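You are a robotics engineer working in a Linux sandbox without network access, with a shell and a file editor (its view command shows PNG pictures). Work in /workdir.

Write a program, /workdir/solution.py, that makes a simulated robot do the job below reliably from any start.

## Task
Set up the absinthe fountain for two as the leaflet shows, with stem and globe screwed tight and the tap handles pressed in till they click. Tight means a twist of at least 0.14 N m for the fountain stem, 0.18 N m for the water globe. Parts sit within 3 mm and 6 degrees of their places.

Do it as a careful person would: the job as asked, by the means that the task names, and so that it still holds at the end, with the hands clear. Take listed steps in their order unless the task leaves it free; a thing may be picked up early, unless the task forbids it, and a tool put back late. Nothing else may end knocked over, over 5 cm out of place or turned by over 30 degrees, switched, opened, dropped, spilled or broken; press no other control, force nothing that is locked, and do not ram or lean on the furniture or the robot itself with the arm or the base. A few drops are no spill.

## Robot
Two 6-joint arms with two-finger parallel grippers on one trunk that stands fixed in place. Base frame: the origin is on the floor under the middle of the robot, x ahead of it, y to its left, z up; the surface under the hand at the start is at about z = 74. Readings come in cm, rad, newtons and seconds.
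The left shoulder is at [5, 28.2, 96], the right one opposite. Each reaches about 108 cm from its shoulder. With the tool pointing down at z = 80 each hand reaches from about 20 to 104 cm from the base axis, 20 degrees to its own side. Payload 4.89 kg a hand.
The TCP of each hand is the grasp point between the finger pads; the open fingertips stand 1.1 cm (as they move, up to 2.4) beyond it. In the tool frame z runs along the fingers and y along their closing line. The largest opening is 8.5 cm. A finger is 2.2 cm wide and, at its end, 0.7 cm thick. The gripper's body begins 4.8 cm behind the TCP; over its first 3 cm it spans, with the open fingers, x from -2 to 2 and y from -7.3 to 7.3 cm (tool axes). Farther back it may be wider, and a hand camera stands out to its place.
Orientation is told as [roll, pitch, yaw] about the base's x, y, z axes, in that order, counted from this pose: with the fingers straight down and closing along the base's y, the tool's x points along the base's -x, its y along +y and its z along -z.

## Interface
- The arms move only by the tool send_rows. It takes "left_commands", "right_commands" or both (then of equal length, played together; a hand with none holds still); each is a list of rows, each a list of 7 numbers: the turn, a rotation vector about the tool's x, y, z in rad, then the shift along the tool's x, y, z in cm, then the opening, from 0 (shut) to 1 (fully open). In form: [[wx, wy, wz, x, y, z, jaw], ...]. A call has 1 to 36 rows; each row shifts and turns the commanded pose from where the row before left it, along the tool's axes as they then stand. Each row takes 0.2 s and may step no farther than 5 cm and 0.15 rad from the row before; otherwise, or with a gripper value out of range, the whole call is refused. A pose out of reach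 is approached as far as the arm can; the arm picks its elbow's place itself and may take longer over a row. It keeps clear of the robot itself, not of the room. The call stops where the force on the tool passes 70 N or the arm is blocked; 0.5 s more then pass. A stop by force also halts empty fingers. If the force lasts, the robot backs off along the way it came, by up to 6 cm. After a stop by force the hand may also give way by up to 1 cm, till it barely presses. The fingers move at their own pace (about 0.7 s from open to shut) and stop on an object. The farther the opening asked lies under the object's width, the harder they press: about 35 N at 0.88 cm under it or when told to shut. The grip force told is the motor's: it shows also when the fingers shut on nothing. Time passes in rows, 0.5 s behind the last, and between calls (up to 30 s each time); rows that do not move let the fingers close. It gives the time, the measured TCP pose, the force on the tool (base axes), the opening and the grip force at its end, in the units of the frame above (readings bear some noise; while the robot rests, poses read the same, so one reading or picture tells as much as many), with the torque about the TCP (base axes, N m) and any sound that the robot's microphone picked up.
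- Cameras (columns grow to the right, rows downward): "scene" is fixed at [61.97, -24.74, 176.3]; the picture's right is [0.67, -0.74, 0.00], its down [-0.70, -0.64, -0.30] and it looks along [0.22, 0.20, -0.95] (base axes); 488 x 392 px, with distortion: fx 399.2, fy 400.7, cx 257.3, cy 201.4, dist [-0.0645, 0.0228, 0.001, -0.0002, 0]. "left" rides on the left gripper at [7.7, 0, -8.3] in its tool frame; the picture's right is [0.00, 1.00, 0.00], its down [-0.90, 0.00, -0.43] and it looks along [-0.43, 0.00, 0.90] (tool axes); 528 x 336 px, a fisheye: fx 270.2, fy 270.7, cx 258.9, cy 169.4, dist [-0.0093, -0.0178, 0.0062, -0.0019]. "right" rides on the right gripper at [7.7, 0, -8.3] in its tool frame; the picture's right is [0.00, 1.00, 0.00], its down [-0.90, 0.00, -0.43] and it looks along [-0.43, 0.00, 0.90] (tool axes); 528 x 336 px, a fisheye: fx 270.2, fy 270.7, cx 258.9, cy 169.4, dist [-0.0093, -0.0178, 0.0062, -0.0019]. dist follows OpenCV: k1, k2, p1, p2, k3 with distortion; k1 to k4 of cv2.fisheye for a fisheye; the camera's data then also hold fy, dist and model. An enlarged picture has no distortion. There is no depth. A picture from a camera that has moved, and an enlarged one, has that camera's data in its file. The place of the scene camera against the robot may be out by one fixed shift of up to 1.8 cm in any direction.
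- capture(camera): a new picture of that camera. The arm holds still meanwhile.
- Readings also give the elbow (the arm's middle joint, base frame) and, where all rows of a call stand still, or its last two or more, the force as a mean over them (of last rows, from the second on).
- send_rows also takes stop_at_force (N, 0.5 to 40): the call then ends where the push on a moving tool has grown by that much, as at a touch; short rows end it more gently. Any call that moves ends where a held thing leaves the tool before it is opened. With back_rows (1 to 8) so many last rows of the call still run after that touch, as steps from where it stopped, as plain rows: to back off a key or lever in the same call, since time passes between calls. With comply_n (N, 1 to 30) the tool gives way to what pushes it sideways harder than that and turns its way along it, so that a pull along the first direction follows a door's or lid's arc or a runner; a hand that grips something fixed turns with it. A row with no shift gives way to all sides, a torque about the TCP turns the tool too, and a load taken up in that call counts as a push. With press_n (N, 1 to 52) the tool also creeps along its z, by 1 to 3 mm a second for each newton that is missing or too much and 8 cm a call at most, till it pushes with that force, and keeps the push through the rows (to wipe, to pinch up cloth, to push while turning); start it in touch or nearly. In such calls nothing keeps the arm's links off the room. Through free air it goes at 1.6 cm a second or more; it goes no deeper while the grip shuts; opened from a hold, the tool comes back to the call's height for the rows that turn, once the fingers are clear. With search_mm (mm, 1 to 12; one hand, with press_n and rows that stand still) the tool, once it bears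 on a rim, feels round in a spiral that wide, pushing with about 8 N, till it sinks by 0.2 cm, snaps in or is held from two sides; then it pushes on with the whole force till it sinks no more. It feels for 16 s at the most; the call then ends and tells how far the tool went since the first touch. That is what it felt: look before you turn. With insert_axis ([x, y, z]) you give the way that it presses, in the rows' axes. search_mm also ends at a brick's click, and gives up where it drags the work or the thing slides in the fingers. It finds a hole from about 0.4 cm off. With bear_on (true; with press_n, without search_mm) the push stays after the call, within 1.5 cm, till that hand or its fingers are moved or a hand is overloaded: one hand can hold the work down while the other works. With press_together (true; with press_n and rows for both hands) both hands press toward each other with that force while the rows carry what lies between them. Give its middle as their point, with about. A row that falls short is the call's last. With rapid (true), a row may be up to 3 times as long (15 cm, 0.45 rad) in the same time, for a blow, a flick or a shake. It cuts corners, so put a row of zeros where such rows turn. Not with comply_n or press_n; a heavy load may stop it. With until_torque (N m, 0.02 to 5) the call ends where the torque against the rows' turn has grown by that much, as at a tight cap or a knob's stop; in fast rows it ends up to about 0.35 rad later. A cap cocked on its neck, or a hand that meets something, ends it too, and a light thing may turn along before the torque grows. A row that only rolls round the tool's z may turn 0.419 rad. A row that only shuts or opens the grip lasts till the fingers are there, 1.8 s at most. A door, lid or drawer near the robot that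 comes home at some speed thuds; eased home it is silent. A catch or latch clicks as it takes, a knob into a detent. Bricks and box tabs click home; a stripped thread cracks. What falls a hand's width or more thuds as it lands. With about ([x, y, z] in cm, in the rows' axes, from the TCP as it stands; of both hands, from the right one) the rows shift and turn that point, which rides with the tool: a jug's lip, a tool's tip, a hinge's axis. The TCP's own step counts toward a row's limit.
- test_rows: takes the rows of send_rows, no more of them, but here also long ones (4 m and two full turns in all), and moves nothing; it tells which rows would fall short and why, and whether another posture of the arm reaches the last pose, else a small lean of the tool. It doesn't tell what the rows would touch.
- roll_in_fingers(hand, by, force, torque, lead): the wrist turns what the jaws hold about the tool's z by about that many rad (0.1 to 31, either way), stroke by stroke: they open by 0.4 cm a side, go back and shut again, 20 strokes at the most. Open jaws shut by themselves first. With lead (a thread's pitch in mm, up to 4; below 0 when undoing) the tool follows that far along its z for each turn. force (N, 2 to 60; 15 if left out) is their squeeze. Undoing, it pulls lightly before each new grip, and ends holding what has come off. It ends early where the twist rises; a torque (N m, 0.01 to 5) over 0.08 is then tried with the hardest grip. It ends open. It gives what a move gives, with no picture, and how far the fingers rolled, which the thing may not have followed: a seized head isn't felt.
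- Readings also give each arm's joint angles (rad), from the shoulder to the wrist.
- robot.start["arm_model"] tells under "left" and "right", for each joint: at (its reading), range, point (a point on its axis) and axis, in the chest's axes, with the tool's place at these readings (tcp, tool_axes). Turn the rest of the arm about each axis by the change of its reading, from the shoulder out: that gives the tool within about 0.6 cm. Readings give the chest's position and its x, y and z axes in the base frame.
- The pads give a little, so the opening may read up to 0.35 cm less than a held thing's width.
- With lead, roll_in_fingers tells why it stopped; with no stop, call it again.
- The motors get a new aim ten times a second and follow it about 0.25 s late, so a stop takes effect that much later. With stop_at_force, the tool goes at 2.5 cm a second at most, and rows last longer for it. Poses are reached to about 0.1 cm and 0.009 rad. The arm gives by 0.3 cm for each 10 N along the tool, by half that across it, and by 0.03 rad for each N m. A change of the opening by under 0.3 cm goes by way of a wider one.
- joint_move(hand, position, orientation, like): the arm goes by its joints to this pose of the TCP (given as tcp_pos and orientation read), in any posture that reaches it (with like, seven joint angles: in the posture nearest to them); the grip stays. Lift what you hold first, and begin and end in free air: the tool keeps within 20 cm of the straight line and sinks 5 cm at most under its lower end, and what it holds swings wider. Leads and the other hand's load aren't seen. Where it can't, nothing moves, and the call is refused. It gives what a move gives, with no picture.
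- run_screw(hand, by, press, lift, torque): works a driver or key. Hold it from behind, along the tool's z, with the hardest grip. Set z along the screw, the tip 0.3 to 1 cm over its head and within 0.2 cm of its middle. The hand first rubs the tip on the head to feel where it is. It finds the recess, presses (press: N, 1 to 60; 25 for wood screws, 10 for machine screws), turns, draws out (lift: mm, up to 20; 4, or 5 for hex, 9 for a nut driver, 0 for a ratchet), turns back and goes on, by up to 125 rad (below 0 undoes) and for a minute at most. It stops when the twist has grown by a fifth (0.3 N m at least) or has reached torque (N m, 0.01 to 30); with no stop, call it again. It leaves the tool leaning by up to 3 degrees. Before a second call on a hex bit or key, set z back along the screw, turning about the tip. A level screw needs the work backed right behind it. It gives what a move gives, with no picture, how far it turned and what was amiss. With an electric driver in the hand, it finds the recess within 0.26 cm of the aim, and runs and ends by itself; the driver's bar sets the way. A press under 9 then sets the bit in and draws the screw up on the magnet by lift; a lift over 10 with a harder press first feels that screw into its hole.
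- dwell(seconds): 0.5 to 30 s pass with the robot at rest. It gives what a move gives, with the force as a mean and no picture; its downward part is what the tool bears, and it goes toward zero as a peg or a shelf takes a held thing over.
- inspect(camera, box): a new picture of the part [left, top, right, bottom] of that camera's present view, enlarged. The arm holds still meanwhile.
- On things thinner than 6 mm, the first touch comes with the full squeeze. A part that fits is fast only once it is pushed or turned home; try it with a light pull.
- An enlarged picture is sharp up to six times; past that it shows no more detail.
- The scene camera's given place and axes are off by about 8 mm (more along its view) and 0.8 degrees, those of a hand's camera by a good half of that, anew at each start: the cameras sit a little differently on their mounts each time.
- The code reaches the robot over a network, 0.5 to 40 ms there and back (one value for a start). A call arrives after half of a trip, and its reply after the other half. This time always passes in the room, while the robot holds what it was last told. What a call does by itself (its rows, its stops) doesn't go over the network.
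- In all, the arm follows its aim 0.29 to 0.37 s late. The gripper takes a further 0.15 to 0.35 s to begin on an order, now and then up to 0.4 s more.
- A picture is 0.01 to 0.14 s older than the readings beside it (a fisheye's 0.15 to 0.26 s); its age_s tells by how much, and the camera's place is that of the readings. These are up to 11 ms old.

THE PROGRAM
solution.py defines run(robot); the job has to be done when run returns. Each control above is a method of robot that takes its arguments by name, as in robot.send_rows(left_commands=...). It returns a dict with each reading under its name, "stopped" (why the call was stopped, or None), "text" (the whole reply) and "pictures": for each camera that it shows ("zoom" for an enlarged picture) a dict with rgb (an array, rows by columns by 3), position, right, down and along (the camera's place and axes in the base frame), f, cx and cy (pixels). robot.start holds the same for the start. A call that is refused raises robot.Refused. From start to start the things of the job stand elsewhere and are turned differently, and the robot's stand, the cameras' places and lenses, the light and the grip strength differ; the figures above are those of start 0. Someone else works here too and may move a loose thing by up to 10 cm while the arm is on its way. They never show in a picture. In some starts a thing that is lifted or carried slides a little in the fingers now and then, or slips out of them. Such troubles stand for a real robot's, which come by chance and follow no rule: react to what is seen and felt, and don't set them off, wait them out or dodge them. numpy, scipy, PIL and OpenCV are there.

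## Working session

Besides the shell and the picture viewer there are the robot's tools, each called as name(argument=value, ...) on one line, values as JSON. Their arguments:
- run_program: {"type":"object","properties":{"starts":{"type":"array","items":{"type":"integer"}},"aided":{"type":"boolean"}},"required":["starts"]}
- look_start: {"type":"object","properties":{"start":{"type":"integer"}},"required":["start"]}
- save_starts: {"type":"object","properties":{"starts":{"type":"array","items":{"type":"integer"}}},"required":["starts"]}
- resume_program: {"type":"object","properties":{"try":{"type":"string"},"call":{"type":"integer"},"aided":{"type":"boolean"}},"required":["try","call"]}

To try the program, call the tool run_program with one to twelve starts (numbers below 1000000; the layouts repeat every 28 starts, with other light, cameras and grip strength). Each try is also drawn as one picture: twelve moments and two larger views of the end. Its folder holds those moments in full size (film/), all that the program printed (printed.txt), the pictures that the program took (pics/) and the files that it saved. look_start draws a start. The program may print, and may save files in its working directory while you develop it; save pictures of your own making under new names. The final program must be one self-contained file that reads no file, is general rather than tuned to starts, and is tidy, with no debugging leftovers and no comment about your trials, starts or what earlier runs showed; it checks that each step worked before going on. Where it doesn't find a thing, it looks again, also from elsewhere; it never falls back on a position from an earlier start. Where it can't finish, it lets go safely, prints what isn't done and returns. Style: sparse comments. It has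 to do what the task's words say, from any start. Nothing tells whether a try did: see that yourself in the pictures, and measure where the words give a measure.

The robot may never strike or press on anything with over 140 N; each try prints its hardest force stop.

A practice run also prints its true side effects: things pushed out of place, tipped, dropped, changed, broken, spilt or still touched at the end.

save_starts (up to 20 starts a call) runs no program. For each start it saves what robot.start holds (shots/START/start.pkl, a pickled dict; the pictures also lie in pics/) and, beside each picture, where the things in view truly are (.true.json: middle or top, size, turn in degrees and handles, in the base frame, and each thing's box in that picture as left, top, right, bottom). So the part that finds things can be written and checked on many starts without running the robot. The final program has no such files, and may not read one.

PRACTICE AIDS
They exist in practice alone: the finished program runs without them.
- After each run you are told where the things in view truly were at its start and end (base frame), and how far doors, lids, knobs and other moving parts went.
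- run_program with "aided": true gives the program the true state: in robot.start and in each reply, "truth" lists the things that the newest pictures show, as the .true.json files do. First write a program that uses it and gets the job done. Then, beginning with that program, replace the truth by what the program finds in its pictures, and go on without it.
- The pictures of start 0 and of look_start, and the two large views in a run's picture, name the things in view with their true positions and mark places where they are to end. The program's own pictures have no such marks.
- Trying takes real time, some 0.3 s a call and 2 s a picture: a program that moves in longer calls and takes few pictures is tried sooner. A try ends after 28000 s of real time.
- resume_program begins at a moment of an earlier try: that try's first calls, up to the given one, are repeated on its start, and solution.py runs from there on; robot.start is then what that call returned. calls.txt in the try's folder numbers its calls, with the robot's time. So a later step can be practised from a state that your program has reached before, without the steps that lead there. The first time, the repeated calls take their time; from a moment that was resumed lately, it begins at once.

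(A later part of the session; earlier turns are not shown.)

```bash
cd /workdir; cat src/e_*.py src/f_*.py
```

```text
# ---------------------------------------------------------------- the room, and ways through it

TABLE_SIZE = vec(70, 106)
ROOMY = 2.5


class Thing:
    def __init__(self, kind, T):
        self.kind, self.shape, self.T = kind, SHAPES[kind], T
        self.placed = False

    def middle(self):
        return apply(self.T, self.shape.middle)

    def skin(self):
        return apply(self.T, self.shape.skin)

    def distance(self, P, limit):
        return self.shape.distance((P - self.T[:3, 3]) @ self.T[:3, :3], limit)


class Arm:
    """aim: the commanded pose; load: the held thing; grip: its pose in the tool frame; plan: how it was taken."""

    def __init__(self, hand):
        self.hand, self.mount = hand, MOUNT
        self.T = self.aim = self.force = self.torque = self.load = self.grip = self.plan = None
        self.opening = self.width = FULL_OPENING
        self.filled = None, None, None

    def gape(self):
        return self.opening if self.load is None else self.width

    def carried(self):
        return None if self.load is None else apply(self.grip, self.load.shape.skin)

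    def joints(self):
        return joints_for(self.hand, self.T)[0]

    def bulk(self):
        """Centres and radii of balls round the whole arm."""
        if self.filled[0] is not self.T:
            balls = vec((0, 0, -12, 7), (6, 0, -10, 4), (0, 4, -5, 4), (0, -4, -5, 4), (0, 3, 0, 3), (0, -3, 0, 3))
            arm = arm_at(self.hand, self.joints()[None])[1][0]
            self.filled = self.T, np.vstack([arm, apply(self.T, balls[:, :3])]), np.r_[ARM_RADII, balls[:, 3]]
        return self.filled[1:]

    def parts(self):
        return [*np.column_stack(self.bulk())[:len(ARM_RADII), None], *gripper_parts(self.T, self.width)]


class World:
    """The table's frame has x toward its back wall and y toward its side wall."""

    def __init__(self):
        self.things, self.missing, self.table = [], [], None
        self.floor, self.arms_apart = TABLE_Z, 1.5
        self.arms = {hand: Arm(hand) for hand in HANDS}

    def all(self, kind):
        return [t for t in self.things if t.kind == kind]

    def one(self, kind):
        return next(iter(self.all(kind)), None)

    def copy(self):
        world = copy.copy(self)
        world.things = [copy.copy(thing) for thing in self.things]
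        return world

    def but(self, **changes):
        """The same things and arms, with other margins."""
        world = copy.copy(self)
        vars(world).update(changes)
        return world

    def standing(self):
        return [t for t in self.things if all(t is not arm.load for arm in self.arms.values())]

    def from_rim(self, P):
        """How far points lie inside the table's edge."""
        Q = apply(inv(self.table), P)[..., :2]
        return np.minimum((TABLE_SIZE / 2 - np.abs(Q)).min(-1), (Q.sum(-1) + TABLE_SIZE.sum() / 2 - 7) / 1.41)

    def distance(self, P, limit, things=None, floor=True):
        """How far points are from the things and the table; exact only within each point's limit."""
        d = P[:, 2] - self.floor if floor else np.full(len(P), np.inf)
        low, high = P.T.copy() - limit, P.T.copy() + limit
        for thing in self.standing() if things is None else things:
            middle, half = thing.middle(), np.abs(thing.T[:3, :3]) @ (thing.shape.box[1] - thing.shape.middle) + 0.2
            near = np.flatnonzero(((low < (middle + half)[:, None]) & (high > (middle - half)[:, None])).all(0))
            if len(near):
                d[near] = np.minimum(d[near], thing.distance(P[near], limit[near]))
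        return d

    def touching(self, thing):
        """The thing and those it stands on or against."""
        skin = thing.skin()
        return [thing] + [t for t in self.standing() if t is not thing and t.distance(skin, 0.4).min() < 0.4]

    def slack(self, hand, q, opening, skip=(), load=None, near=None):
        """Room left round arm, gripper and load (points in the tool frame), up to ROOMY, for each posture.
        The pads need no room to speak of from the table and the near things."""
        T, arm = arm_at(hand, q)
        balls = gripper_balls(opening)
        grip = balls[:, :3] @ T[:, :3, :3].transpose(0, 2, 1) + T[:, None, :3, 3]
        P = np.concatenate([grip, arm], 1)
        radii = np.r_[balls[:, 3] + np.where(np.arange(len(balls)) < PAD_BALLS, 0.05, 0.2), ARM_RADII + 1]
        limit = np.tile(radii + ROOMY, len(q))
        far = [t for t in self.standing() if t not in skip and t not in (near or ())]
        room = (self.distance(P.reshape(-1, 3), limit, far, near is None).reshape(len(q), -1) - radii).min(1)
        if near is not None:
            d = self.distance(P.reshape(-1, 3), limit, [t for t in near if t not in skip]).reshape(len(q), -1) - radii
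            room = np.minimum(room, np.minimum(20 * d[:, :PAD_BALLS].min(1), 2 * d[:, PAD_BALLS:].min(1)))
        own = np.linalg.norm(arm[:, :7, None] - grip[:, None, -8:], axis=-1) - balls[-8:, 3]
        room = np.minimum(room, own.min((1, 2)) - 4)
        if load is not None:
            Q = load @ T[:, :3, :3].transpose(0, 2, 1) + T[:, None, :3, 3]
            d = self.distance(Q.reshape(-1, 3), np.full(Q.size // 3, ROOMY), far)
            room = np.minimum(room, d.reshape(len(q), -1).min(1) - 0.1)
            P, radii = np.concatenate([P, Q[:, ::8]], 1), np.r_[radii, np.ones(Q[:, ::8].shape[1])]
        P, radii = P[:, PAD_BALLS - 1:], radii[PAD_BALLS - 1:]
        for normal, wall in zip(self.table[:3, :2].T, TABLE_SIZE / 2 + [1.5, 0]):
            room = np.minimum(room, 2.5 * (wall + normal @ self.table[:3, 3] - P @ normal - radii).min(1))
        centres, sizes = self.arms[other(hand)].bulk()
        apart = (distance.cdist(centres, P.reshape(-1, 3)) - sizes[:, None]).min(0).reshape(len(q), -1) - radii
        return np.minimum(np.minimum(room, apart.min(1) - self.arms_apart), ROOMY)

    def in_sight(self, hand, eyes, target, skip):
        """Whether no thing, nor the other arm, stands between the eyes and a point."""
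        P = (target + (eyes - target)[:, None] * np.linspace(0.08, 0.9, 24)[:, None]).reshape(-1, 3)
        d = self.distance(P, np.ones(len(P)), [t for t in self.standing() if t not in skip], floor=False)
        balls = np.vstack(self.arms[other(hand)].parts()[:len(ARM_RADII)] + self.arms[other(hand)].parts()[-8:])
        d = np.minimum(d, (distance.cdist(P, balls[:, :3]) - balls[:, 3]).min(1))
        return d.reshape(len(eyes), -1).min(1) > 0.5

    def viewpoints(self, hand, target, ranges, skip=(), pitches=range(-20, 65, 12), rolls=(0,)):
        """Free tool poses from which the hand's camera sees a point clear of the fingers."""
        arm = self.arms[hand]
        sight = rot([0, -0.52, 0]) @ UP
        poses = np.array([pose(target - R @ (MOUNT[:3, 3] + far * sight), R) for far in ranges for pitch in pitches
                          for azimuth in range(-180, 180, 15) for roll in rolls
                          for R in [tool_axes(rad(azimuth), rad(pitch), rad(roll))]])
        q = joints_for(hand, poses)
        keep = joint_room(q) > 0.15
        if keep.any():
            keep[keep] = self.slack(hand, q[keep], arm.gape(), load=arm.carried()) > ROOMY - 0.5
        if keep.any():
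            keep[keep] = self.in_sight(hand, (poses[keep] @ MOUNT)[:, :3, 3], target, skip)
        return poses[keep], q[keep]

    def route(self, hand, start, goal, opening, load=None, skip=()):
        """Postures from one tool pose to another, joined by free straight moves of the joints."""
        ends = [start, goal]
        poses = list(ends)
        for T in ends:
            back = -unit(T[:3, 2] * [1, 1, 0] + [1e-3, 0, 0])
            poses += [shifted(T, up * UP + out * back) for up, out in
                      ((4, 0), (9, 0), (16, 0), (28, 0), (0, 6), (0, 13), (4, 7), (10, 12), (20, 14), (32, 20), (4, 24))]
            poses += [shifted(T, 5 * UP + 9 * side * np.cross(back, UP)) for side in (1, -1)]
        rng = np.random.default_rng(0)
        for _ in range(70):
            bearing = rng.uniform(-1.1, 0.3) * side_of(hand)
            p = arm_foot(hand) + rng.uniform(45, 90) * heading(bearing) + rng.uniform(2, 34) * UP
            poses.append(pose(p, tool_axes(bearing + rng.normal(0, 0.7), rng.uniform(0, 1.1), rng.normal(0, 0.7))))
        q = joints_for(hand, np.array(poses))
        if np.isnan(q[:2]).any():
            return None
        q = q[np.r_[True, True, joint_room(q[2:]) > 0.05]]
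        room = self.slack(hand, q, opening, skip, load)
        T = arm_at(hand, q)[0]

        def wanted(T):
            ramps = [room[k] + 0.25 * np.linalg.norm(T[:, :3, 3] - ends[k][:3, 3], axis=1) - 0.25 for k in (0, 1)]
            return np.minimum(np.minimum(*ramps), ROOMY - 0.5)

        keep = room >= wanted(T)
        q, T = q[keep], T[keep]
        cost = distance.cdist(T[:, :3, 3], T[:, :3, 3]) + 22 * distance.cdist(q, q) + 12
        free = set()
        for _ in range(250):
            before = csgraph.dijkstra(cost, indices=0, return_predecessors=True)[1]
            if before[1] < 0:
                return None
            path = [1]
            while path[0]:
                path.insert(0, before[path[0]])
            for a, b in zip(path, path[1:]):
                if (a, b) not in free:
                    way = np.linspace(q[a], q[b], max(4, int(cost[a, b] / 2.2)))
                    if (self.slack(hand, way, opening, skip, load) < wanted(arm_at(hand, way)[0])).any():
                        cost[a, b] = cost[b, a] = 0
                        break
                    free.add((a, b))
            else:
                return q[path]
        return None


# ---------------------------------------------------------------- moving and looking

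def eased(length, top, gain):
    """Fractions of a way, with steps that grow and shrink by gain and stay under top."""
    n = 1
    while True:
        steps = np.minimum(np.minimum(np.arange(1, n + 1), np.arange(n, 0, -1)) * gain, top)
        if steps.sum() >= length:
            return np.cumsum(steps) / steps.sum()
        n += 1


class Rig:
    def __init__(self, robot, world):
        self.robot, self.world, self.arms, self.clicks = robot, world, world.arms, 0
        self.read(robot.start)

    def read(self, reply):
        self.clicks += any("heard" in line and "click" in line for line in reply["text"].splitlines())
        for hand, arm in self.arms.items():
            arm.T, arm.width = tool_pose(reply, hand), reply[hand + "_gripper_width"]
            arm.force = vec(*reply.get(hand + "_mean force", reply[hand + "_ft_force"]))
            arm.torque = vec(*reply[hand + "_ft_torque"])
            if arm.load is not None:
                arm.load.T = arm.T @ arm.grip
            off = None if arm.aim is None else inv(arm.aim) @ arm.T
            if off is None or norm(off[:3, 3]) > 1.5 or norm(rotvec(off[:3, :3])) > 0.08:
                arm.aim = arm.T

    def check_loads(self):
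        for arm in self.arms.values():
            if arm.load is not None and arm.width < arm.opening + 0.13:
                thing, arm.load = arm.load, None
                raise Lost(thing, "slipped out of the fingers")

    def follow(self, ways, still=2, **options):
        """Sends the hands through their lists of poses; returns why it stopped early, if it did."""
        rows, count = {}, max(map(len, ways.values())) + still
        for hand, poses in ways.items():
            arm = self.arms[hand]
            steps = [inv(a) @ b for a, b in zip([arm.aim, *poses], poses)]
            steps += [np.eye(4)] * (count - len(steps))
            jaw = min(1.0, arm.opening / FULL_OPENING)
            rows[hand] = [[*rotvec(D[:3, :3]).tolist(), *D[:3, 3].tolist(), jaw] for D in steps]
        for first in range(0, count, 36):
            reply = self.robot.send_rows(**{h + "_commands": r[first:first + 36] for h, r in rows.items()}, **options)
            for hand, poses in ways.items():
                if reply["stopped"]:
                    self.arms[hand].aim = None
                elif poses:
                    self.arms[hand].aim = poses[min(first + 35, len(poses) - 1)]
            self.read(reply)
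            self.check_loads()
            if reply["stopped"]:
                break
        return reply["stopped"]

    def line(self, hand, goal, speed=2.0, still=2, **options):
        A = self.arms[hand].aim
        d, w = goal[:3, 3] - A[:3, 3], rotvec(A[:3, :3].T @ goal[:3, :3])
        poses = [pose(A[:3, 3] + s * d, A[:3, :3] @ rot(s * w)) for s in eased(max(norm(d), 32 * norm(w)), speed, 0.7)]
        return self.follow({hand: poses}, still, **options)

    def shift(self, hand, d, speed=2.0, **options):
        return self.line(hand, shifted(self.arms[hand].aim, d), speed, **options)

    def travel(self, hand, goal):
        if not self.reach(hand, goal, self.world):
            raise Trouble(f"there is no free way for the {hand} arm")

    def reach(self, hand, goal, world):
        """Takes the hand to a pose, if there is a free way in that world."""
        arm = self.arms[hand]
        path = world.route(hand, arm.T, goal, arm.gape(), arm.carried())
        if path is None:
            return False
        path[0] = joints_for(hand, arm.aim)[0]
        poses = []
        for a, b in zip(path, path[1:]):
            T = arm_at(hand, np.linspace(a, b, 17))[0]
            turn = Rotation.from_matrix(T[1:, :3, :3] @ T[:-1, :3, :3].transpose(0, 2, 1)).magnitude()
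            length = 16 * max(np.linalg.norm(np.diff(T[:, :3, 3], axis=0), axis=1).max(), 32 * turn.max())
            poses += list(arm_at(hand, a + np.outer(eased(length, 4.4, 1.5 if arm.load is None else 1.0), b - a))[0])
        stopped = self.follow({hand: poses}, still=3)
        if stopped:
            raise Trouble(f"the {hand} arm was stopped on its way: {stopped}")
        return True

    def settle(self, hand, point, goal, within=0.06, tries=4):
        """Shifts the hand till a point of the tool frame is at the goal, sideways."""
        arm = self.arms[hand]
        for _ in range(tries):
            miss = goal - apply(arm.T, point)
            if norm(miss[:2]) < within and abs(miss[2]) < 2.5 * within:
                break
            self.follow({hand: [shifted(arm.aim, 0.85 * miss)]})

    def jaws(self, hand, opening):
        self.arms[hand].opening = opening
        self.follow({hand: []}, still=1)

    def view(self, camera, picture):
        view = View(picture, camera)
        if camera != "scene":
            arm = self.arms[camera]
            view.tool, view.T, view.opening = arm.T, arm.T @ arm.mount, arm.width
        view.others = [part for arm in self.arms.values() if arm.hand != camera for part in arm.parts()]
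        return view

    def capture(self, camera):
        return self.view(camera, self.robot.capture(camera=camera)["pictures"][camera])

    def zoom(self, hand, points):
        """A picture of the points from where the hand is, enlarged as far as they allow."""
        lens = self.view(hand, self.robot.start["pictures"][hand])
        uv = np.clip(lens.project(points), 0, lens.size)
        half = max(0.56 * np.ptp(uv, axis=0).max() + 8, 37)
        if half > 150:
            return self.capture(hand)
        centre = np.clip((uv.min(0) + uv.max(0)) / 2, half, lens.size - half)
        box = np.r_[centre - half, centre + half].round().astype(int).tolist()
        return self.view(hand, self.robot.inspect(camera=hand, box=box)["pictures"]["zoom"])
```

```bash
cd /workdir; cat src/g_*.py src/h_*.py
```

```text
# ---------------------------------------------------------------- finding things and measuring their poses

def find_table(views):
    origin, side = vec(-30, -120), 240
    grid = np.dstack([*(np.indices((side, side)) + origin[:, None, None]), np.full((side, side), TABLE_Z)])
    blue, seen = np.zeros((2, side, side))
    for view in views:
        at, shows = view.pixels(view.project(grid))
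        shows &= (grid - view.T[:3, 3]) @ view.T[:3, 2] > 5
        seen += shows
        blue += shows & view.layer(table_blue).ravel()[at]
    votes = np.where(blue > 0.3 * seen, 1, -0.3 * (seen > 0)).astype(np.float32)
    best = -np.inf, None
    for yaw in np.radians(np.arange(-130, 50)):
        R, c = rot_z(yaw)[:2, :2], vec(side, side) / 2
        M = np.c_[R[::-1, ::-1], c - R[::-1, ::-1] @ c]
        upright = cv2.warpAffine(votes, M, (side, side), flags=cv2.INTER_LINEAR | cv2.WARP_INVERSE_MAP)
        score = cv2.GaussianBlur(cv2.blur(upright, tuple(int(n) + 1 for n in TABLE_SIZE[::-1])), (0, 0), 1)
        if score.max() > best[0]:
            p = R @ (np.unravel_index(score.argmax(), score.shape) - c) + c + origin
            best = score.max(), pose((*p, TABLE_Z), rot_z(yaw))
    return best[1] if best[0] > 0.35 else None


def resting(shape, tilt=(0, 0, 0), z=TABLE_Z):
    """The shape tilted and set down at height z, with its middle over the origin."""
    R = rot(tilt)
    return pose((*-(R @ shape.middle)[:2], z - (shape.skin @ R[2]).min()), R)


def sketch(shape, key):
    if key not in shape.sketches:
        azimuth, rise = key % 24 * math.pi / 12, (key // 24 - 5.5) * math.pi / 12
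        P, D = shape.edges(shape.middle + 45 * (math.cos(rise) * heading(azimuth) + math.sin(rise) * UP))
        P, D = (P, D) if len(P) else (shape.middle[None], UP[None])
        pick = np.linspace(0, len(P) - 1, 56).astype(int)
        shape.sketches[key] = np.stack([P[pick], P[pick] + 0.1 * D[pick]]).reshape(-1, 3).astype(np.float32)
    return shape.sketches[key]


def edge_score(views, shape, R, p, slop):
    """How well the pictures' edges agree with the shape at each of many poses."""
    total, count = np.zeros(len(p)), np.full(len(p), 30.0)
    for view in views:
        eye = np.einsum("nji,nj->ni", R, view.T[:3, 3] - p) - shape.middle
        rise = np.clip(np.arcsin(unit(eye)[:, 2]) * 12 / math.pi + 6, 0, 11).astype(int)
        keys, which = np.unique(np.round(np.arctan2(eye[:, 1], eye[:, 0]) * 12 / math.pi).astype(int) % 24 + 24 * rise,
                                return_inverse=True)
        sketches = np.array([sketch(shape, k) for k in keys])
        maps = view.layer(edge_maps, int(np.clip(round(slop * view.scale(p.mean(0))), 1, 12)))
        for k in range(0, len(p), 1500):
            part, C = slice(k, k + 1500), view.T[:3, :3]
            Q = sketches[which[part]] @ (R[part].transpose(0, 2, 1) @ C) + ((p[part] - view.T[:3, 3]) @ C)[:, None]
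            uv, ahead = np.split(view.lens(Q), 2, 1)
            at, shows = view.pixels(uv)
            across = np.round(np.arctan2((uv - ahead)[..., 0], (ahead - uv)[..., 1]) * 8 / math.pi).astype(int) % 8
            total[part] += (maps[at, across] * shows).sum(1)
            count[part] += shows.sum(1)
    return total / count / 70


def covered(views, P, slop):
    """Whether hardly any picture shows bare table through the points."""
    through, seen = np.zeros((2, len(P)), int)
    for view in views:
        at, shows = view.pixels(view.project(P))
        through += shows & view.layer(bare_table, 1 + int(slop * view.scale(P.mean(0))))[at]
        seen += shows
    return through <= 0.15 * seen


def well_seen(world, views, P):
    """Whether some picture shows the points steeply enough and with the table behind them."""
    seen = np.zeros(len(P), bool)
    for view in views:
        eye = view.T[:3, 3]
        behind = eye + (P - eye) * (eye[2] - TABLE_Z) / np.maximum(eye[2] - P[:, 2:], 0.1)
        seen |= view.pixels(view.project(P))[1] & (world.from_rim(behind) > 1.5) & (unit(eye - P)[:, 2] > 0.55)
    return seen


def candidates(world, views, kind, rest, cells, step, count, yaws=None):
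    """The likeliest poses of a shape that rests over one of the cells, with their scores."""
    shape = SHAPES[kind]
    skin = apply(rest, shape.skin)
    upright = abs(rest[2, 2]) > 0.999
    reach = np.hypot(skin[:, 0], skin[:, 1]).max()
    if yaws is None:
        span = 2 * math.pi / (max(shape.turns, 1) if upright else 1)
        yaws = [0.0] if upright and not shape.turns else np.arange(0, span, min(1.2 * step / reach, 0.4))
    outer = skin[spread(skin, 12)]
    probes, slop = (apply(rest, shape.core), 0.8 + step / 2) if shape.core else (outer, 0.4 * step)
    anchors = cells + UP * min(apply(rest, shape.middle)[2], skin[:, 2].min() + 2.5)
    cells = cells[covered(views, anchors, 1.5 if shape.core else step) & well_seen(world, views, anchors)]
    turns = np.array([rot_z(a) for a in yaws])
    cell, turn = (a.ravel() for a in np.indices((len(cells), len(yaws))))
    misses = np.zeros(len(cell))
    for k, point in enumerate(probes):
        if len(cell):
            misses = misses + ~covered(views, cells[cell] + (turns @ point)[turn], slop)
            keep = misses <= 0.15 * k + 0.5
            cell, turn, misses = cell[keep], turn[keep], misses[keep]
    for point in [*outer, apply(rest, shape.middle)]:
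        if len(cell):
            P = cells[cell] + (turns @ point)[turn]
            keep = (world.distance(P, np.full(len(P), 0.1), floor=False) > -0.1 - step / 2) & (world.from_rim(P) > -3)
            cell, turn = cell[keep], turn[keep]
    if not len(cell):
        return []
    p, R = cells[cell], turns[turn]
    origin, R = p + R @ rest[:3, 3], R @ rest[:3, :3]
    score = edge_score(views, shape, R, origin, 0.6 * step)
    found = []
    while len(found) < count and score.max() > 0.1:
        k = score.argmax()
        found.append((score[k], pose(origin[k], R[k])))
        alike = np.einsum("nij,ij->n", R, R[k]) > (1 if shape.turns < 2 and len(yaws) > 1 else -9)
        score[(np.linalg.norm(p - p[k], axis=1) < 0.4 * reach + 2 * step) & alike] = 0
    return found


def spread(P, count):
    """The numbers of some points that lie far apart."""
    chosen, far = [], np.linalg.norm(P - P.mean(0), axis=1)
    for _ in range(count):
        chosen.append(far.argmax())
        gap = np.linalg.norm(P - P[chosen[-1]], axis=1)
        far = np.minimum(far, gap) if len(chosen) > 1 else gap
    return chosen


def table_cells(world, step, centre=None, reach=0.0):
    """A grid over the part of the table that is not behind the leaflet."""
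    P = apply(world.table, np.mgrid[-35:35:step, -53:53:step, 0:1].reshape(3, -1).T) * [1, 1, 0]
    keep = world.from_rim(P) > 0.5
    if centre is not None:
        keep &= np.linalg.norm(P[:, :2] - centre[:2], axis=1) < reach
    for leaflet in world.all("leaflet"):
        Q = apply(inv(leaflet.T), P)
        keep &= (Q[:, 1] < -0.5) | (np.abs(Q[:, 0]) > 22 + 0.15 * Q[:, 1])
    return P[keep]


def outline(world, view, thing):
    """The thing's edge points that this picture shows, in the thing's frame."""
    eye = view.T[:3, 3]
    step = max(0.5 * thing.shape.step, 3 / view.scale(thing.middle()))
    P, D = thing.shape.edges(apply(inv(thing.T), eye), step)
    W = apply(thing.T, P)
    shows = view.pixels(view.project(W), np.linalg.norm(W - eye, axis=1))[1] & ((W - eye) @ view.T[:3, 2] > 1)
    P, D, W = P[shows], D[shows], W[shows]
    way = unit(eye - thing.middle())
    for blocker in world.things:
        ahead = (blocker.middle() - thing.middle()) @ way
        aside = norm(blocker.middle() - thing.middle() - max(ahead, 0) * way)
        if blocker is not thing and aside < blocker.shape.radius + thing.shape.radius and len(W):
            ways = np.arange(max(0.25, ahead - blocker.shape.radius - thing.shape.radius),
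                             ahead + blocker.shape.radius + thing.shape.radius, 0.25 + 0.03 * blocker.shape.radius)
            probes = (W[:, None] + unit(eye - W)[:, None] * ways[:, None]).reshape(-1, 3)
            shows = (blocker.distance(probes, 0.05).reshape(len(W), -1) > 0).all(1)
            P, D, W = P[shows], D[shows], W[shows]
    return P, D


def match_edges(view, P, D, width):
    """For edge points: the way to the picture's edge in cm, how sure that is, and its gradient by the point."""
    Q = (P - view.T[:3, 3]) @ view.T[:3, :3]
    uv = view.lens(Q)
    J = np.stack([view.lens(Q + 0.01 * e) - uv for e in np.eye(3)], -1) / 0.01
    t = np.einsum("nij,nj->ni", J, D @ view.T[:3, :3])
    scale = view.scale(P.mean(0))
    facing = np.linalg.norm(t, axis=1) > 0.15 * scale
    t = unit(t + 1e-9)
    n = t[:, ::-1] * [1, -1]
    sigma = max(width * scale, 1.0)
    blur = 0.8 * 2 ** int(np.clip(math.log2(sigma / 2.2), 0, 3))
    half = math.ceil(2.5 * sigma / blur) + 2
    offsets, sides = np.arange(-half, half + 1) * blur, vec(-2, 0, 2) * blur
    at = uv[:, None, None] + t[:, None, None] * sides[:, None, None] + n[:, None, None] * offsets[:, None]
    at = at.reshape(len(P), -1, 2).astype(np.float32)
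    L = cv2.remap(view.layer(smooth, blur), at, None, cv2.INTER_LINEAR, borderMode=cv2.BORDER_REPLICATE)
    L = L.reshape(len(P), 3, -1, 3) / LEVELS
    across = np.linalg.norm((L[:, :, 2:] - L[:, :, :-2]).mean(1), axis=-1) / 3.46
    lengthwise = np.linalg.norm(L[:, 2, 1:-1] - L[:, 0, 1:-1], axis=-1) / 6.93
    a, b, c = across[:, :-2], across[:, 1:-1], across[:, 2:]
    d = offsets[2:-2] + blur * 0.5 * (a - c) / np.minimum(a - 2 * b + c, -1e-6)
    clear = np.maximum(b - 1.5 * lengthwise[:, 1:-1] - 0.006, 0) * ((b >= a) & (b >= c))
    clear = clear / (clear + 0.025)
    k = np.arange(len(P)), (clear * np.exp(-0.5 * np.minimum((d / sigma) ** 2, 50))).argmax(1)
    sure = clear[k] * facing * view.pixels(uv, np.linalg.norm(Q, axis=1))[1]
    return np.where(sure > 0, d[k], 0) / scale, sure, np.einsum("ni,nij->nj", n, J) / scale, Q, sigma / scale


def narrowing(widest, finest=0.035):
    return [*np.geomspace(widest, finest, 2 + int(2.2 * math.log(widest / finest))), finest]


def edge_terms(view, thing, edges, width):
    """Weighted misses of a thing's edges, with their gradients by the camera's and the thing's small moves."""
    P = apply(thing.T, edges[0])
    miss, sure, g, Q, width = match_edges(view, P, edges[1] @ thing.T[:3, :3].T, width)
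    noise = math.hypot(0.6 * width, 0.0015 * norm(thing.middle() - view.T[:3, 3]))
    weight = np.sqrt(sure / (1 + (miss / (1.2 * width)) ** 2) * min(1, 30 / len(P)))[:, None] / noise
    support = (sure * np.exp(-0.5 * (miss / (1.5 * width)) ** 2)).sum()
    return weight[:, 0] * miss, -weight * np.c_[g, np.cross(Q, g)], weight * (g @ view.T[:3, :3].T), P, support


def fit(world, views, thing, freedom, widest, frame=None):
    """Moves the thing onto its edges. freedom: how far it may shift and turn along and about the frame's axes.
    Returns the share of its edges that the pictures bear out."""
    frame = pose(thing.middle()) if frame is None else frame
    start, x, share = thing.T, np.zeros(6), 0.0
    for k, width in enumerate(narrowing(widest)):
        if k in (0, 3):
            seen = [(view, edges) for view in views for edges in [outline(world, view, thing)] if len(edges[0]) > 5]
        A = np.diag(1 / np.square(freedom))
        b, support, count = -A @ x, 0.0, 10
        for view, edges in seen:
            miss, _, g, P, borne = edge_terms(view, thing, edges, width)
            J = np.c_[g @ frame[:3, :3], np.cross(P - frame[:3, 3], g) @ frame[:3, :3]]
            A, b, support, count = A + J.T @ J, b + J.T @ miss, support + borne, count + len(P)
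        x, share = x + np.linalg.solve(A, b), support / count
        thing.T = frame @ pose(x[:3], rot(x[3:])) @ inv(frame) @ start
    return share


def measure(world, views, thing, freedom, frame=None, widest=0.3):
    """Like fit, but where the match is poor it also starts from poses round the expected one."""
    frame = pose(thing.middle()) if frame is None else frame
    strides = np.where(freedom > [0.25] * 3 + [0.1] * 3, [2 * widest] * 3 + [0.2] * 3, 0)
    if thing.shape.turns == 0 and tilt_of(inv(frame) @ thing.T) < 0.2:
        strides[5] = 0
    axes = np.diag(strides)[strides > 0]
    diagonals = [a + sign * b for a, b in itertools.combinations(axes[:2], 2) for sign in (1, -1)]
    start, best = thing.T, (-1.0, 0.0, thing.T)
    for x in [np.zeros(6), *[sign * x for x in [*axes, *diagonals] for sign in (1, -1)]]:
        thing.T = frame @ pose(x[:3], rot(x[3:])) @ inv(frame) @ start
        share = fit(world, views, thing, freedom, widest, frame)
        best = max(best, (share - 0.02 * x.any(), share, thing.T), key=lambda result: result[0])
        if share > PLAIN:
            break
    thing.T = best[2] if best[1] > FAINT else start
    return best[1]


FAINT, PLAIN = 0.23, 0.5
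FLAT = vec(3, 3, 0.02, 0.002, 0.002, 0.5)


def calibrate(world, views, things, widest):
    """Fits the hand cameras' mounts, the scene camera's pose and the things' places to each other."""
    cameras = sorted({view.camera for view in views})
    spans = [vec(1.5, 1.5, 1.5, 0.02, 0.02, 0.02) if c == "scene" else vec(0.6, 0.6, 0.8, 0.012, 0.012, 0.012)
             for c in cameras]
    freedom = np.concatenate(spans + [FLAT] * len(things))
    x, starts = np.zeros(len(freedom)), [thing.T for thing in things]
    for k, view in enumerate(next(v for v in views if v.camera == c) for c in cameras):
        D = inv(view.told) @ view.T if view.tool is None else inv(MOUNT) @ world.arms[view.camera].mount
        x[6 * k:6 * k + 6] = *D[:3, 3], *rotvec(D[:3, :3])
    for k, width in enumerate(np.repeat(narrowing(widest), 2)):
        if k in (0, 6):
            seen = [(view, j, edges) for view in views for j, thing in enumerate(things)
                    for edges in [outline(world, view, thing)] if len(edges[0]) > 5]
        A = np.diag(1 / freedom ** 2)
        b = -A @ x
        for view, j, edges in seen:
            miss, by_camera, g, P, _ = edge_terms(view, things[j], edges, width)
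            J = np.c_[by_camera, g, np.cross(P - things[j].T[:3, 3], g)]
            columns = np.r_[6 * cameras.index(view.camera) + np.arange(6), 6 * (len(cameras) + j) + np.arange(6)]
            A[np.ix_(columns, columns)] += J.T @ J
            b[columns] += J.T @ miss
        x = x + np.linalg.solve(A, b)
        moves = [pose(part[:3], rot(part[3:])) for part in x.reshape(-1, 6)]
        for view in views:
            D = moves[cameras.index(view.camera)]
            if view.tool is None:
                view.T = view.told @ D
            else:
                world.arms[view.camera].mount = MOUNT @ D
                view.T = view.tool @ MOUNT @ D
        for thing, T, D in zip(things, starts, moves[len(cameras):]):
            thing.T = pose(T[:3, 3] + D[:3, 3], D[:3, :3] @ T[:3, :3])


# ---------------------------------------------------------------- looking round

RAISED = TABLE_Z + 1.2
STANDS = (0, TABLE_Z)
# The grid step for a search; the tilts (degrees) and heights at which a thing is laid out; those it may fall into.
RESTS = {
    "board": (1, [STANDS], []),
    "drying block": (0.7, [STANDS], []),
    "basket": (0.5, [STANDS], [(82, TABLE_Z)]),
    "lid": (0.5, [STANDS], [(127, TABLE_Z)]),
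    "stem": (0.5, [(0, RAISED), STANDS], [(90, TABLE_Z)]),
    "glass": (0.5, [STANDS], [(88, TABLE_Z)]),
    "spoon": (0.6, [(0, RAISED)], [STANDS]),
    "spoon rest": (0.7, [STANDS], []),
    "bar": (0.5, [STANDS], []),
    "globe": (1, [STANDS, (0, RAISED), (54, TABLE_Z), (71, TABLE_Z)], []),
    "sugar": (0.4, [STANDS], []),
    "handle": (0.4, [STANDS], [(106, TABLE_Z), (78, TABLE_Z)]),
}
PAIRS = ("glass", "spoon", "sugar", "handle")
FURNITURE = ("board", "drying block", "spoon rest")
LYING = vec(3, 3, 0.15, 0.1, 0.1, 0.5)


def home(hand):
    return pose((41, 23.5 * side_of(hand), 124), tool_axes(-0.42 * side_of(hand), 0.45))


def go_home(rig, hands=HANDS):
    away = [hand for hand in hands if norm(rig.arms[hand].T[:3, 3] - home(hand)[:3, 3]) > 1]
    away.sort(key=lambda hand: rig.arms[hand].T[0, 3])
    for hand in [hand for hand in away if not rig.reach(hand, home(hand), rig.world)]:
        rig.travel(hand, home(hand))


def vantage(rig, world, hand, target, ranges, dip, eyes=(), skip=()):
    """Takes a hand to where its camera looks down at a point by about dip, and from another side than the eyes."""
    poses, q = world.viewpoints(hand, target, ranges, skip, range(-8, 90, 12))
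    sight = target - (poses @ MOUNT)[:, :3, 3]
    far = np.linalg.norm(sight, axis=1)
    cost = far / 30 + 2 * np.abs(sight[:, 2] / far + math.sin(dip)) + 0.3 * np.abs(q - rig.arms[hand].joints()).max(1)
    if len(eyes) and len(poses):
        cost -= 2.5 * np.linalg.norm(np.cross(unit(sight)[:, None], unit(target - eyes)), axis=-1).min(1)
    return any(rig.reach(hand, poses[k], world.but(arms_apart=1.5)) for k in np.argsort(cost)[:12:3])


def freedom_of(thing):
    return FLAT if tilt_of(thing.T) < 0.2 else LYING


def find(world, views, kind, step, rests, count, centre=None, reach=0.0, yaws=None):
    """Likely things of a kind with how well they match, the best first."""
    shape, cells = SHAPES[kind], table_cells(world, step, centre, reach)
    rough = [c for tilt, z in rests
             for c in candidates(world, views, kind, resting(shape, (rad(tilt), 0, 0), z), cells, step, count, yaws)]
    found = []
    for score, T in sorted(rough, key=lambda c: -c[0])[:count + len(rests) - 1]:
        thing = Thing(kind, T)
        found.append((0.65 * fit(world, views, thing, freedom_of(thing), 0.6 * step) + 0.35 * score, thing))
    return sorted(found, key=lambda f: -f[0])


def sweep(rig, x, y):
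    """Both hands go to mirrored places high over the table and take a picture."""
    rig.follow({hand: between(arm.aim, pose((x, y * side_of(hand), 111), TOOL_DOWN), 3.5, 0.1)
                for hand, arm in rig.arms.items()}, still=3)
    return [rig.capture(hand) for hand in HANDS]


def lay_out(rig, views):
    """Finds the table, the leaflet and the base."""
    world = rig.world
    world.things, world.table = [], find_table(views + [rig.capture("scene")])
    if world.table is None:
        return False
    yaws = yaw_of(world.table) + np.radians(np.arange(-125, -54, 5))
    for kind, step, turns in (("leaflet", 2, yaws), ("base", 1.2, None)):
        world.things += [thing for score, thing in find(world, views, kind, step, [STANDS], 2, yaws=turns)[:1]
                         if score > FAINT]
    return len(world.things) == 2


def calibrate_on_base(rig, views):
    """Both cameras look at the base from several sides. Returns their wide pictures."""
    world, base = rig.world.but(floor=TABLE_Z + 20), rig.world.one("base")
    calibrate(world, views, [base], 0.8)
    wide, close = [], []
    for hand in HANDS:
        poses, q = world.viewpoints(hand, base.middle(), (30, 35, 40), [base], rolls=(-50, 0, 50))
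        order = np.argsort(np.abs(q - rig.arms[hand].joints()).max(1))
        order = order[np.abs(q[order, 5]) < 2]
        poses, q = poses[order], q[order]
        if not len(poses):
            raise Trouble(f"the {hand} hand cannot get near the base")
        for n, k in enumerate(sorted(spread(poses[:, :3, :3].reshape(-1, 9), 4), key=lambda k: q[k, 5])):
            if rig.reach(hand, poses[k], world):
                close.append(rig.zoom(hand, base.skin()))
                if n in (0, 3):
                    wide.append(rig.capture(hand))
        if not rig.reach(hand, home(hand), world):
            raise Trouble(f"there is no free way for the {hand} arm")
    for view in views:
        view.layers.clear()
    calibrate(world, views + wide + close, [base], 0.6)
    return wide


def survey(rig):
    world = rig.world
    rig.follow({hand: between(arm.aim, pose((*arm.T[:2, 3], 111), TOOL_DOWN), 3, 0.1)
                for hand, arm in rig.arms.items()}, still=0)
    views = sweep(rig, 64, 15) + sweep(rig, 84, 24) + sweep(rig, 44, 22)
    if not lay_out(rig, views):
        views += sweep(rig, 54, 30) + sweep(rig, 74, 14) + sweep(rig, 44, 26)
        if not lay_out(rig, views):
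            raise Trouble("the table with the base and the leaflet was not found")
    views += calibrate_on_base(rig, views)
    for kind, (step, rests, _) in RESTS.items():
        wanted = 2 if kind in PAIRS else 1
        for score, thing in find(world, views, kind, step, rests, wanted + 2):
            alone = all(twin.distance(thing.skin(), 0.3).min() > 0.25 for twin in world.all(kind))
            if len(world.all(kind)) < wanted and alone and score > FAINT:
                world.things.append(thing)
        if kind not in FURNITURE:
            world.missing += [(kind, None)] * (wanted - len(world.all(kind)))


def search(rig, kind, last):
    """Looks for a thing round where it was last seen, then all over the table."""
    step, rests, fallen = RESTS[kind]
    world = rig.world.but(floor=TABLE_Z + SHAPES[kind].box[1, 2] + 1.5)
    areas = list(apply(world.table, [(x, y, 0) for x in (-17, 17) for y in (0, 32, -32)]))
    if last is not None:
        areas = [vec(*last[:2], TABLE_Z), *sorted(areas, key=lambda area: norm(area - last))]
    for centre in areas:
        views, hands = [], sorted(HANDS, key=lambda hand: norm(arm_foot(hand) - centre))
        for hand in hands:
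            for _ in range(2):
                if vantage(rig, world, hand, centre, (34, 42, 54), 1.2, np.array([view.T[:3, 3] for view in views])):
                    views.append(rig.capture(hand))
            rig.reach(hand, home(hand), world)
        for _, thing in find(world, views, kind, step, rests + fallen, 2, centre, 24)[:3] if views else ():
            if confirm(rig, world, hands, thing):
                rig.world.things.append(thing)
                return
    raise Trouble(f"the {kind} was not found")


def confirm(rig, world, hands, thing):
    for hand in hands:
        if vantage(rig, world, hand, thing.middle(), (24, 32, 42), 0.8):
            share = measure(world, [rig.zoom(hand, thing.skin())], thing, freedom_of(thing))
            rig.reach(hand, home(hand), world)
            return share > 1.25 * FAINT
    return False


def carry_along(world, before):
    """The parts on the base have moved as it has."""
    base = world.one("base")
    for thing in world.standing():
        if thing.placed:
            thing.T = base.T @ inv(before) @ thing.T


def check_base(rig):
    """Follows the base where the work, or somebody else, has shifted it."""
    world, base = rig.world, rig.world.one("base")
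    views, before, skin = [rig.zoom(hand, base.skin()) for hand in HANDS], base.T, base.skin()
    share = measure(world, views, base, FLAT, widest=0.5)
    if share < 1.5 * FAINT:
        others = world.but(things=[t for t in world.things if t is not base and not t.placed])
        wide = [rig.capture(hand) for hand in HANDS]
        for _, found in find(others, wide, "base", 1.2, [STANDS], 2, base.middle(), 14):
            if (better := fit(world.but(things=[t for t in world.things if t is not base]), views, found, FLAT, 0.5)) > share:
                share, base.T = better, found.T
    if np.abs(base.skin() - skin).max() < 0.2:
        base.T = before
    carry_along(world, before)
```

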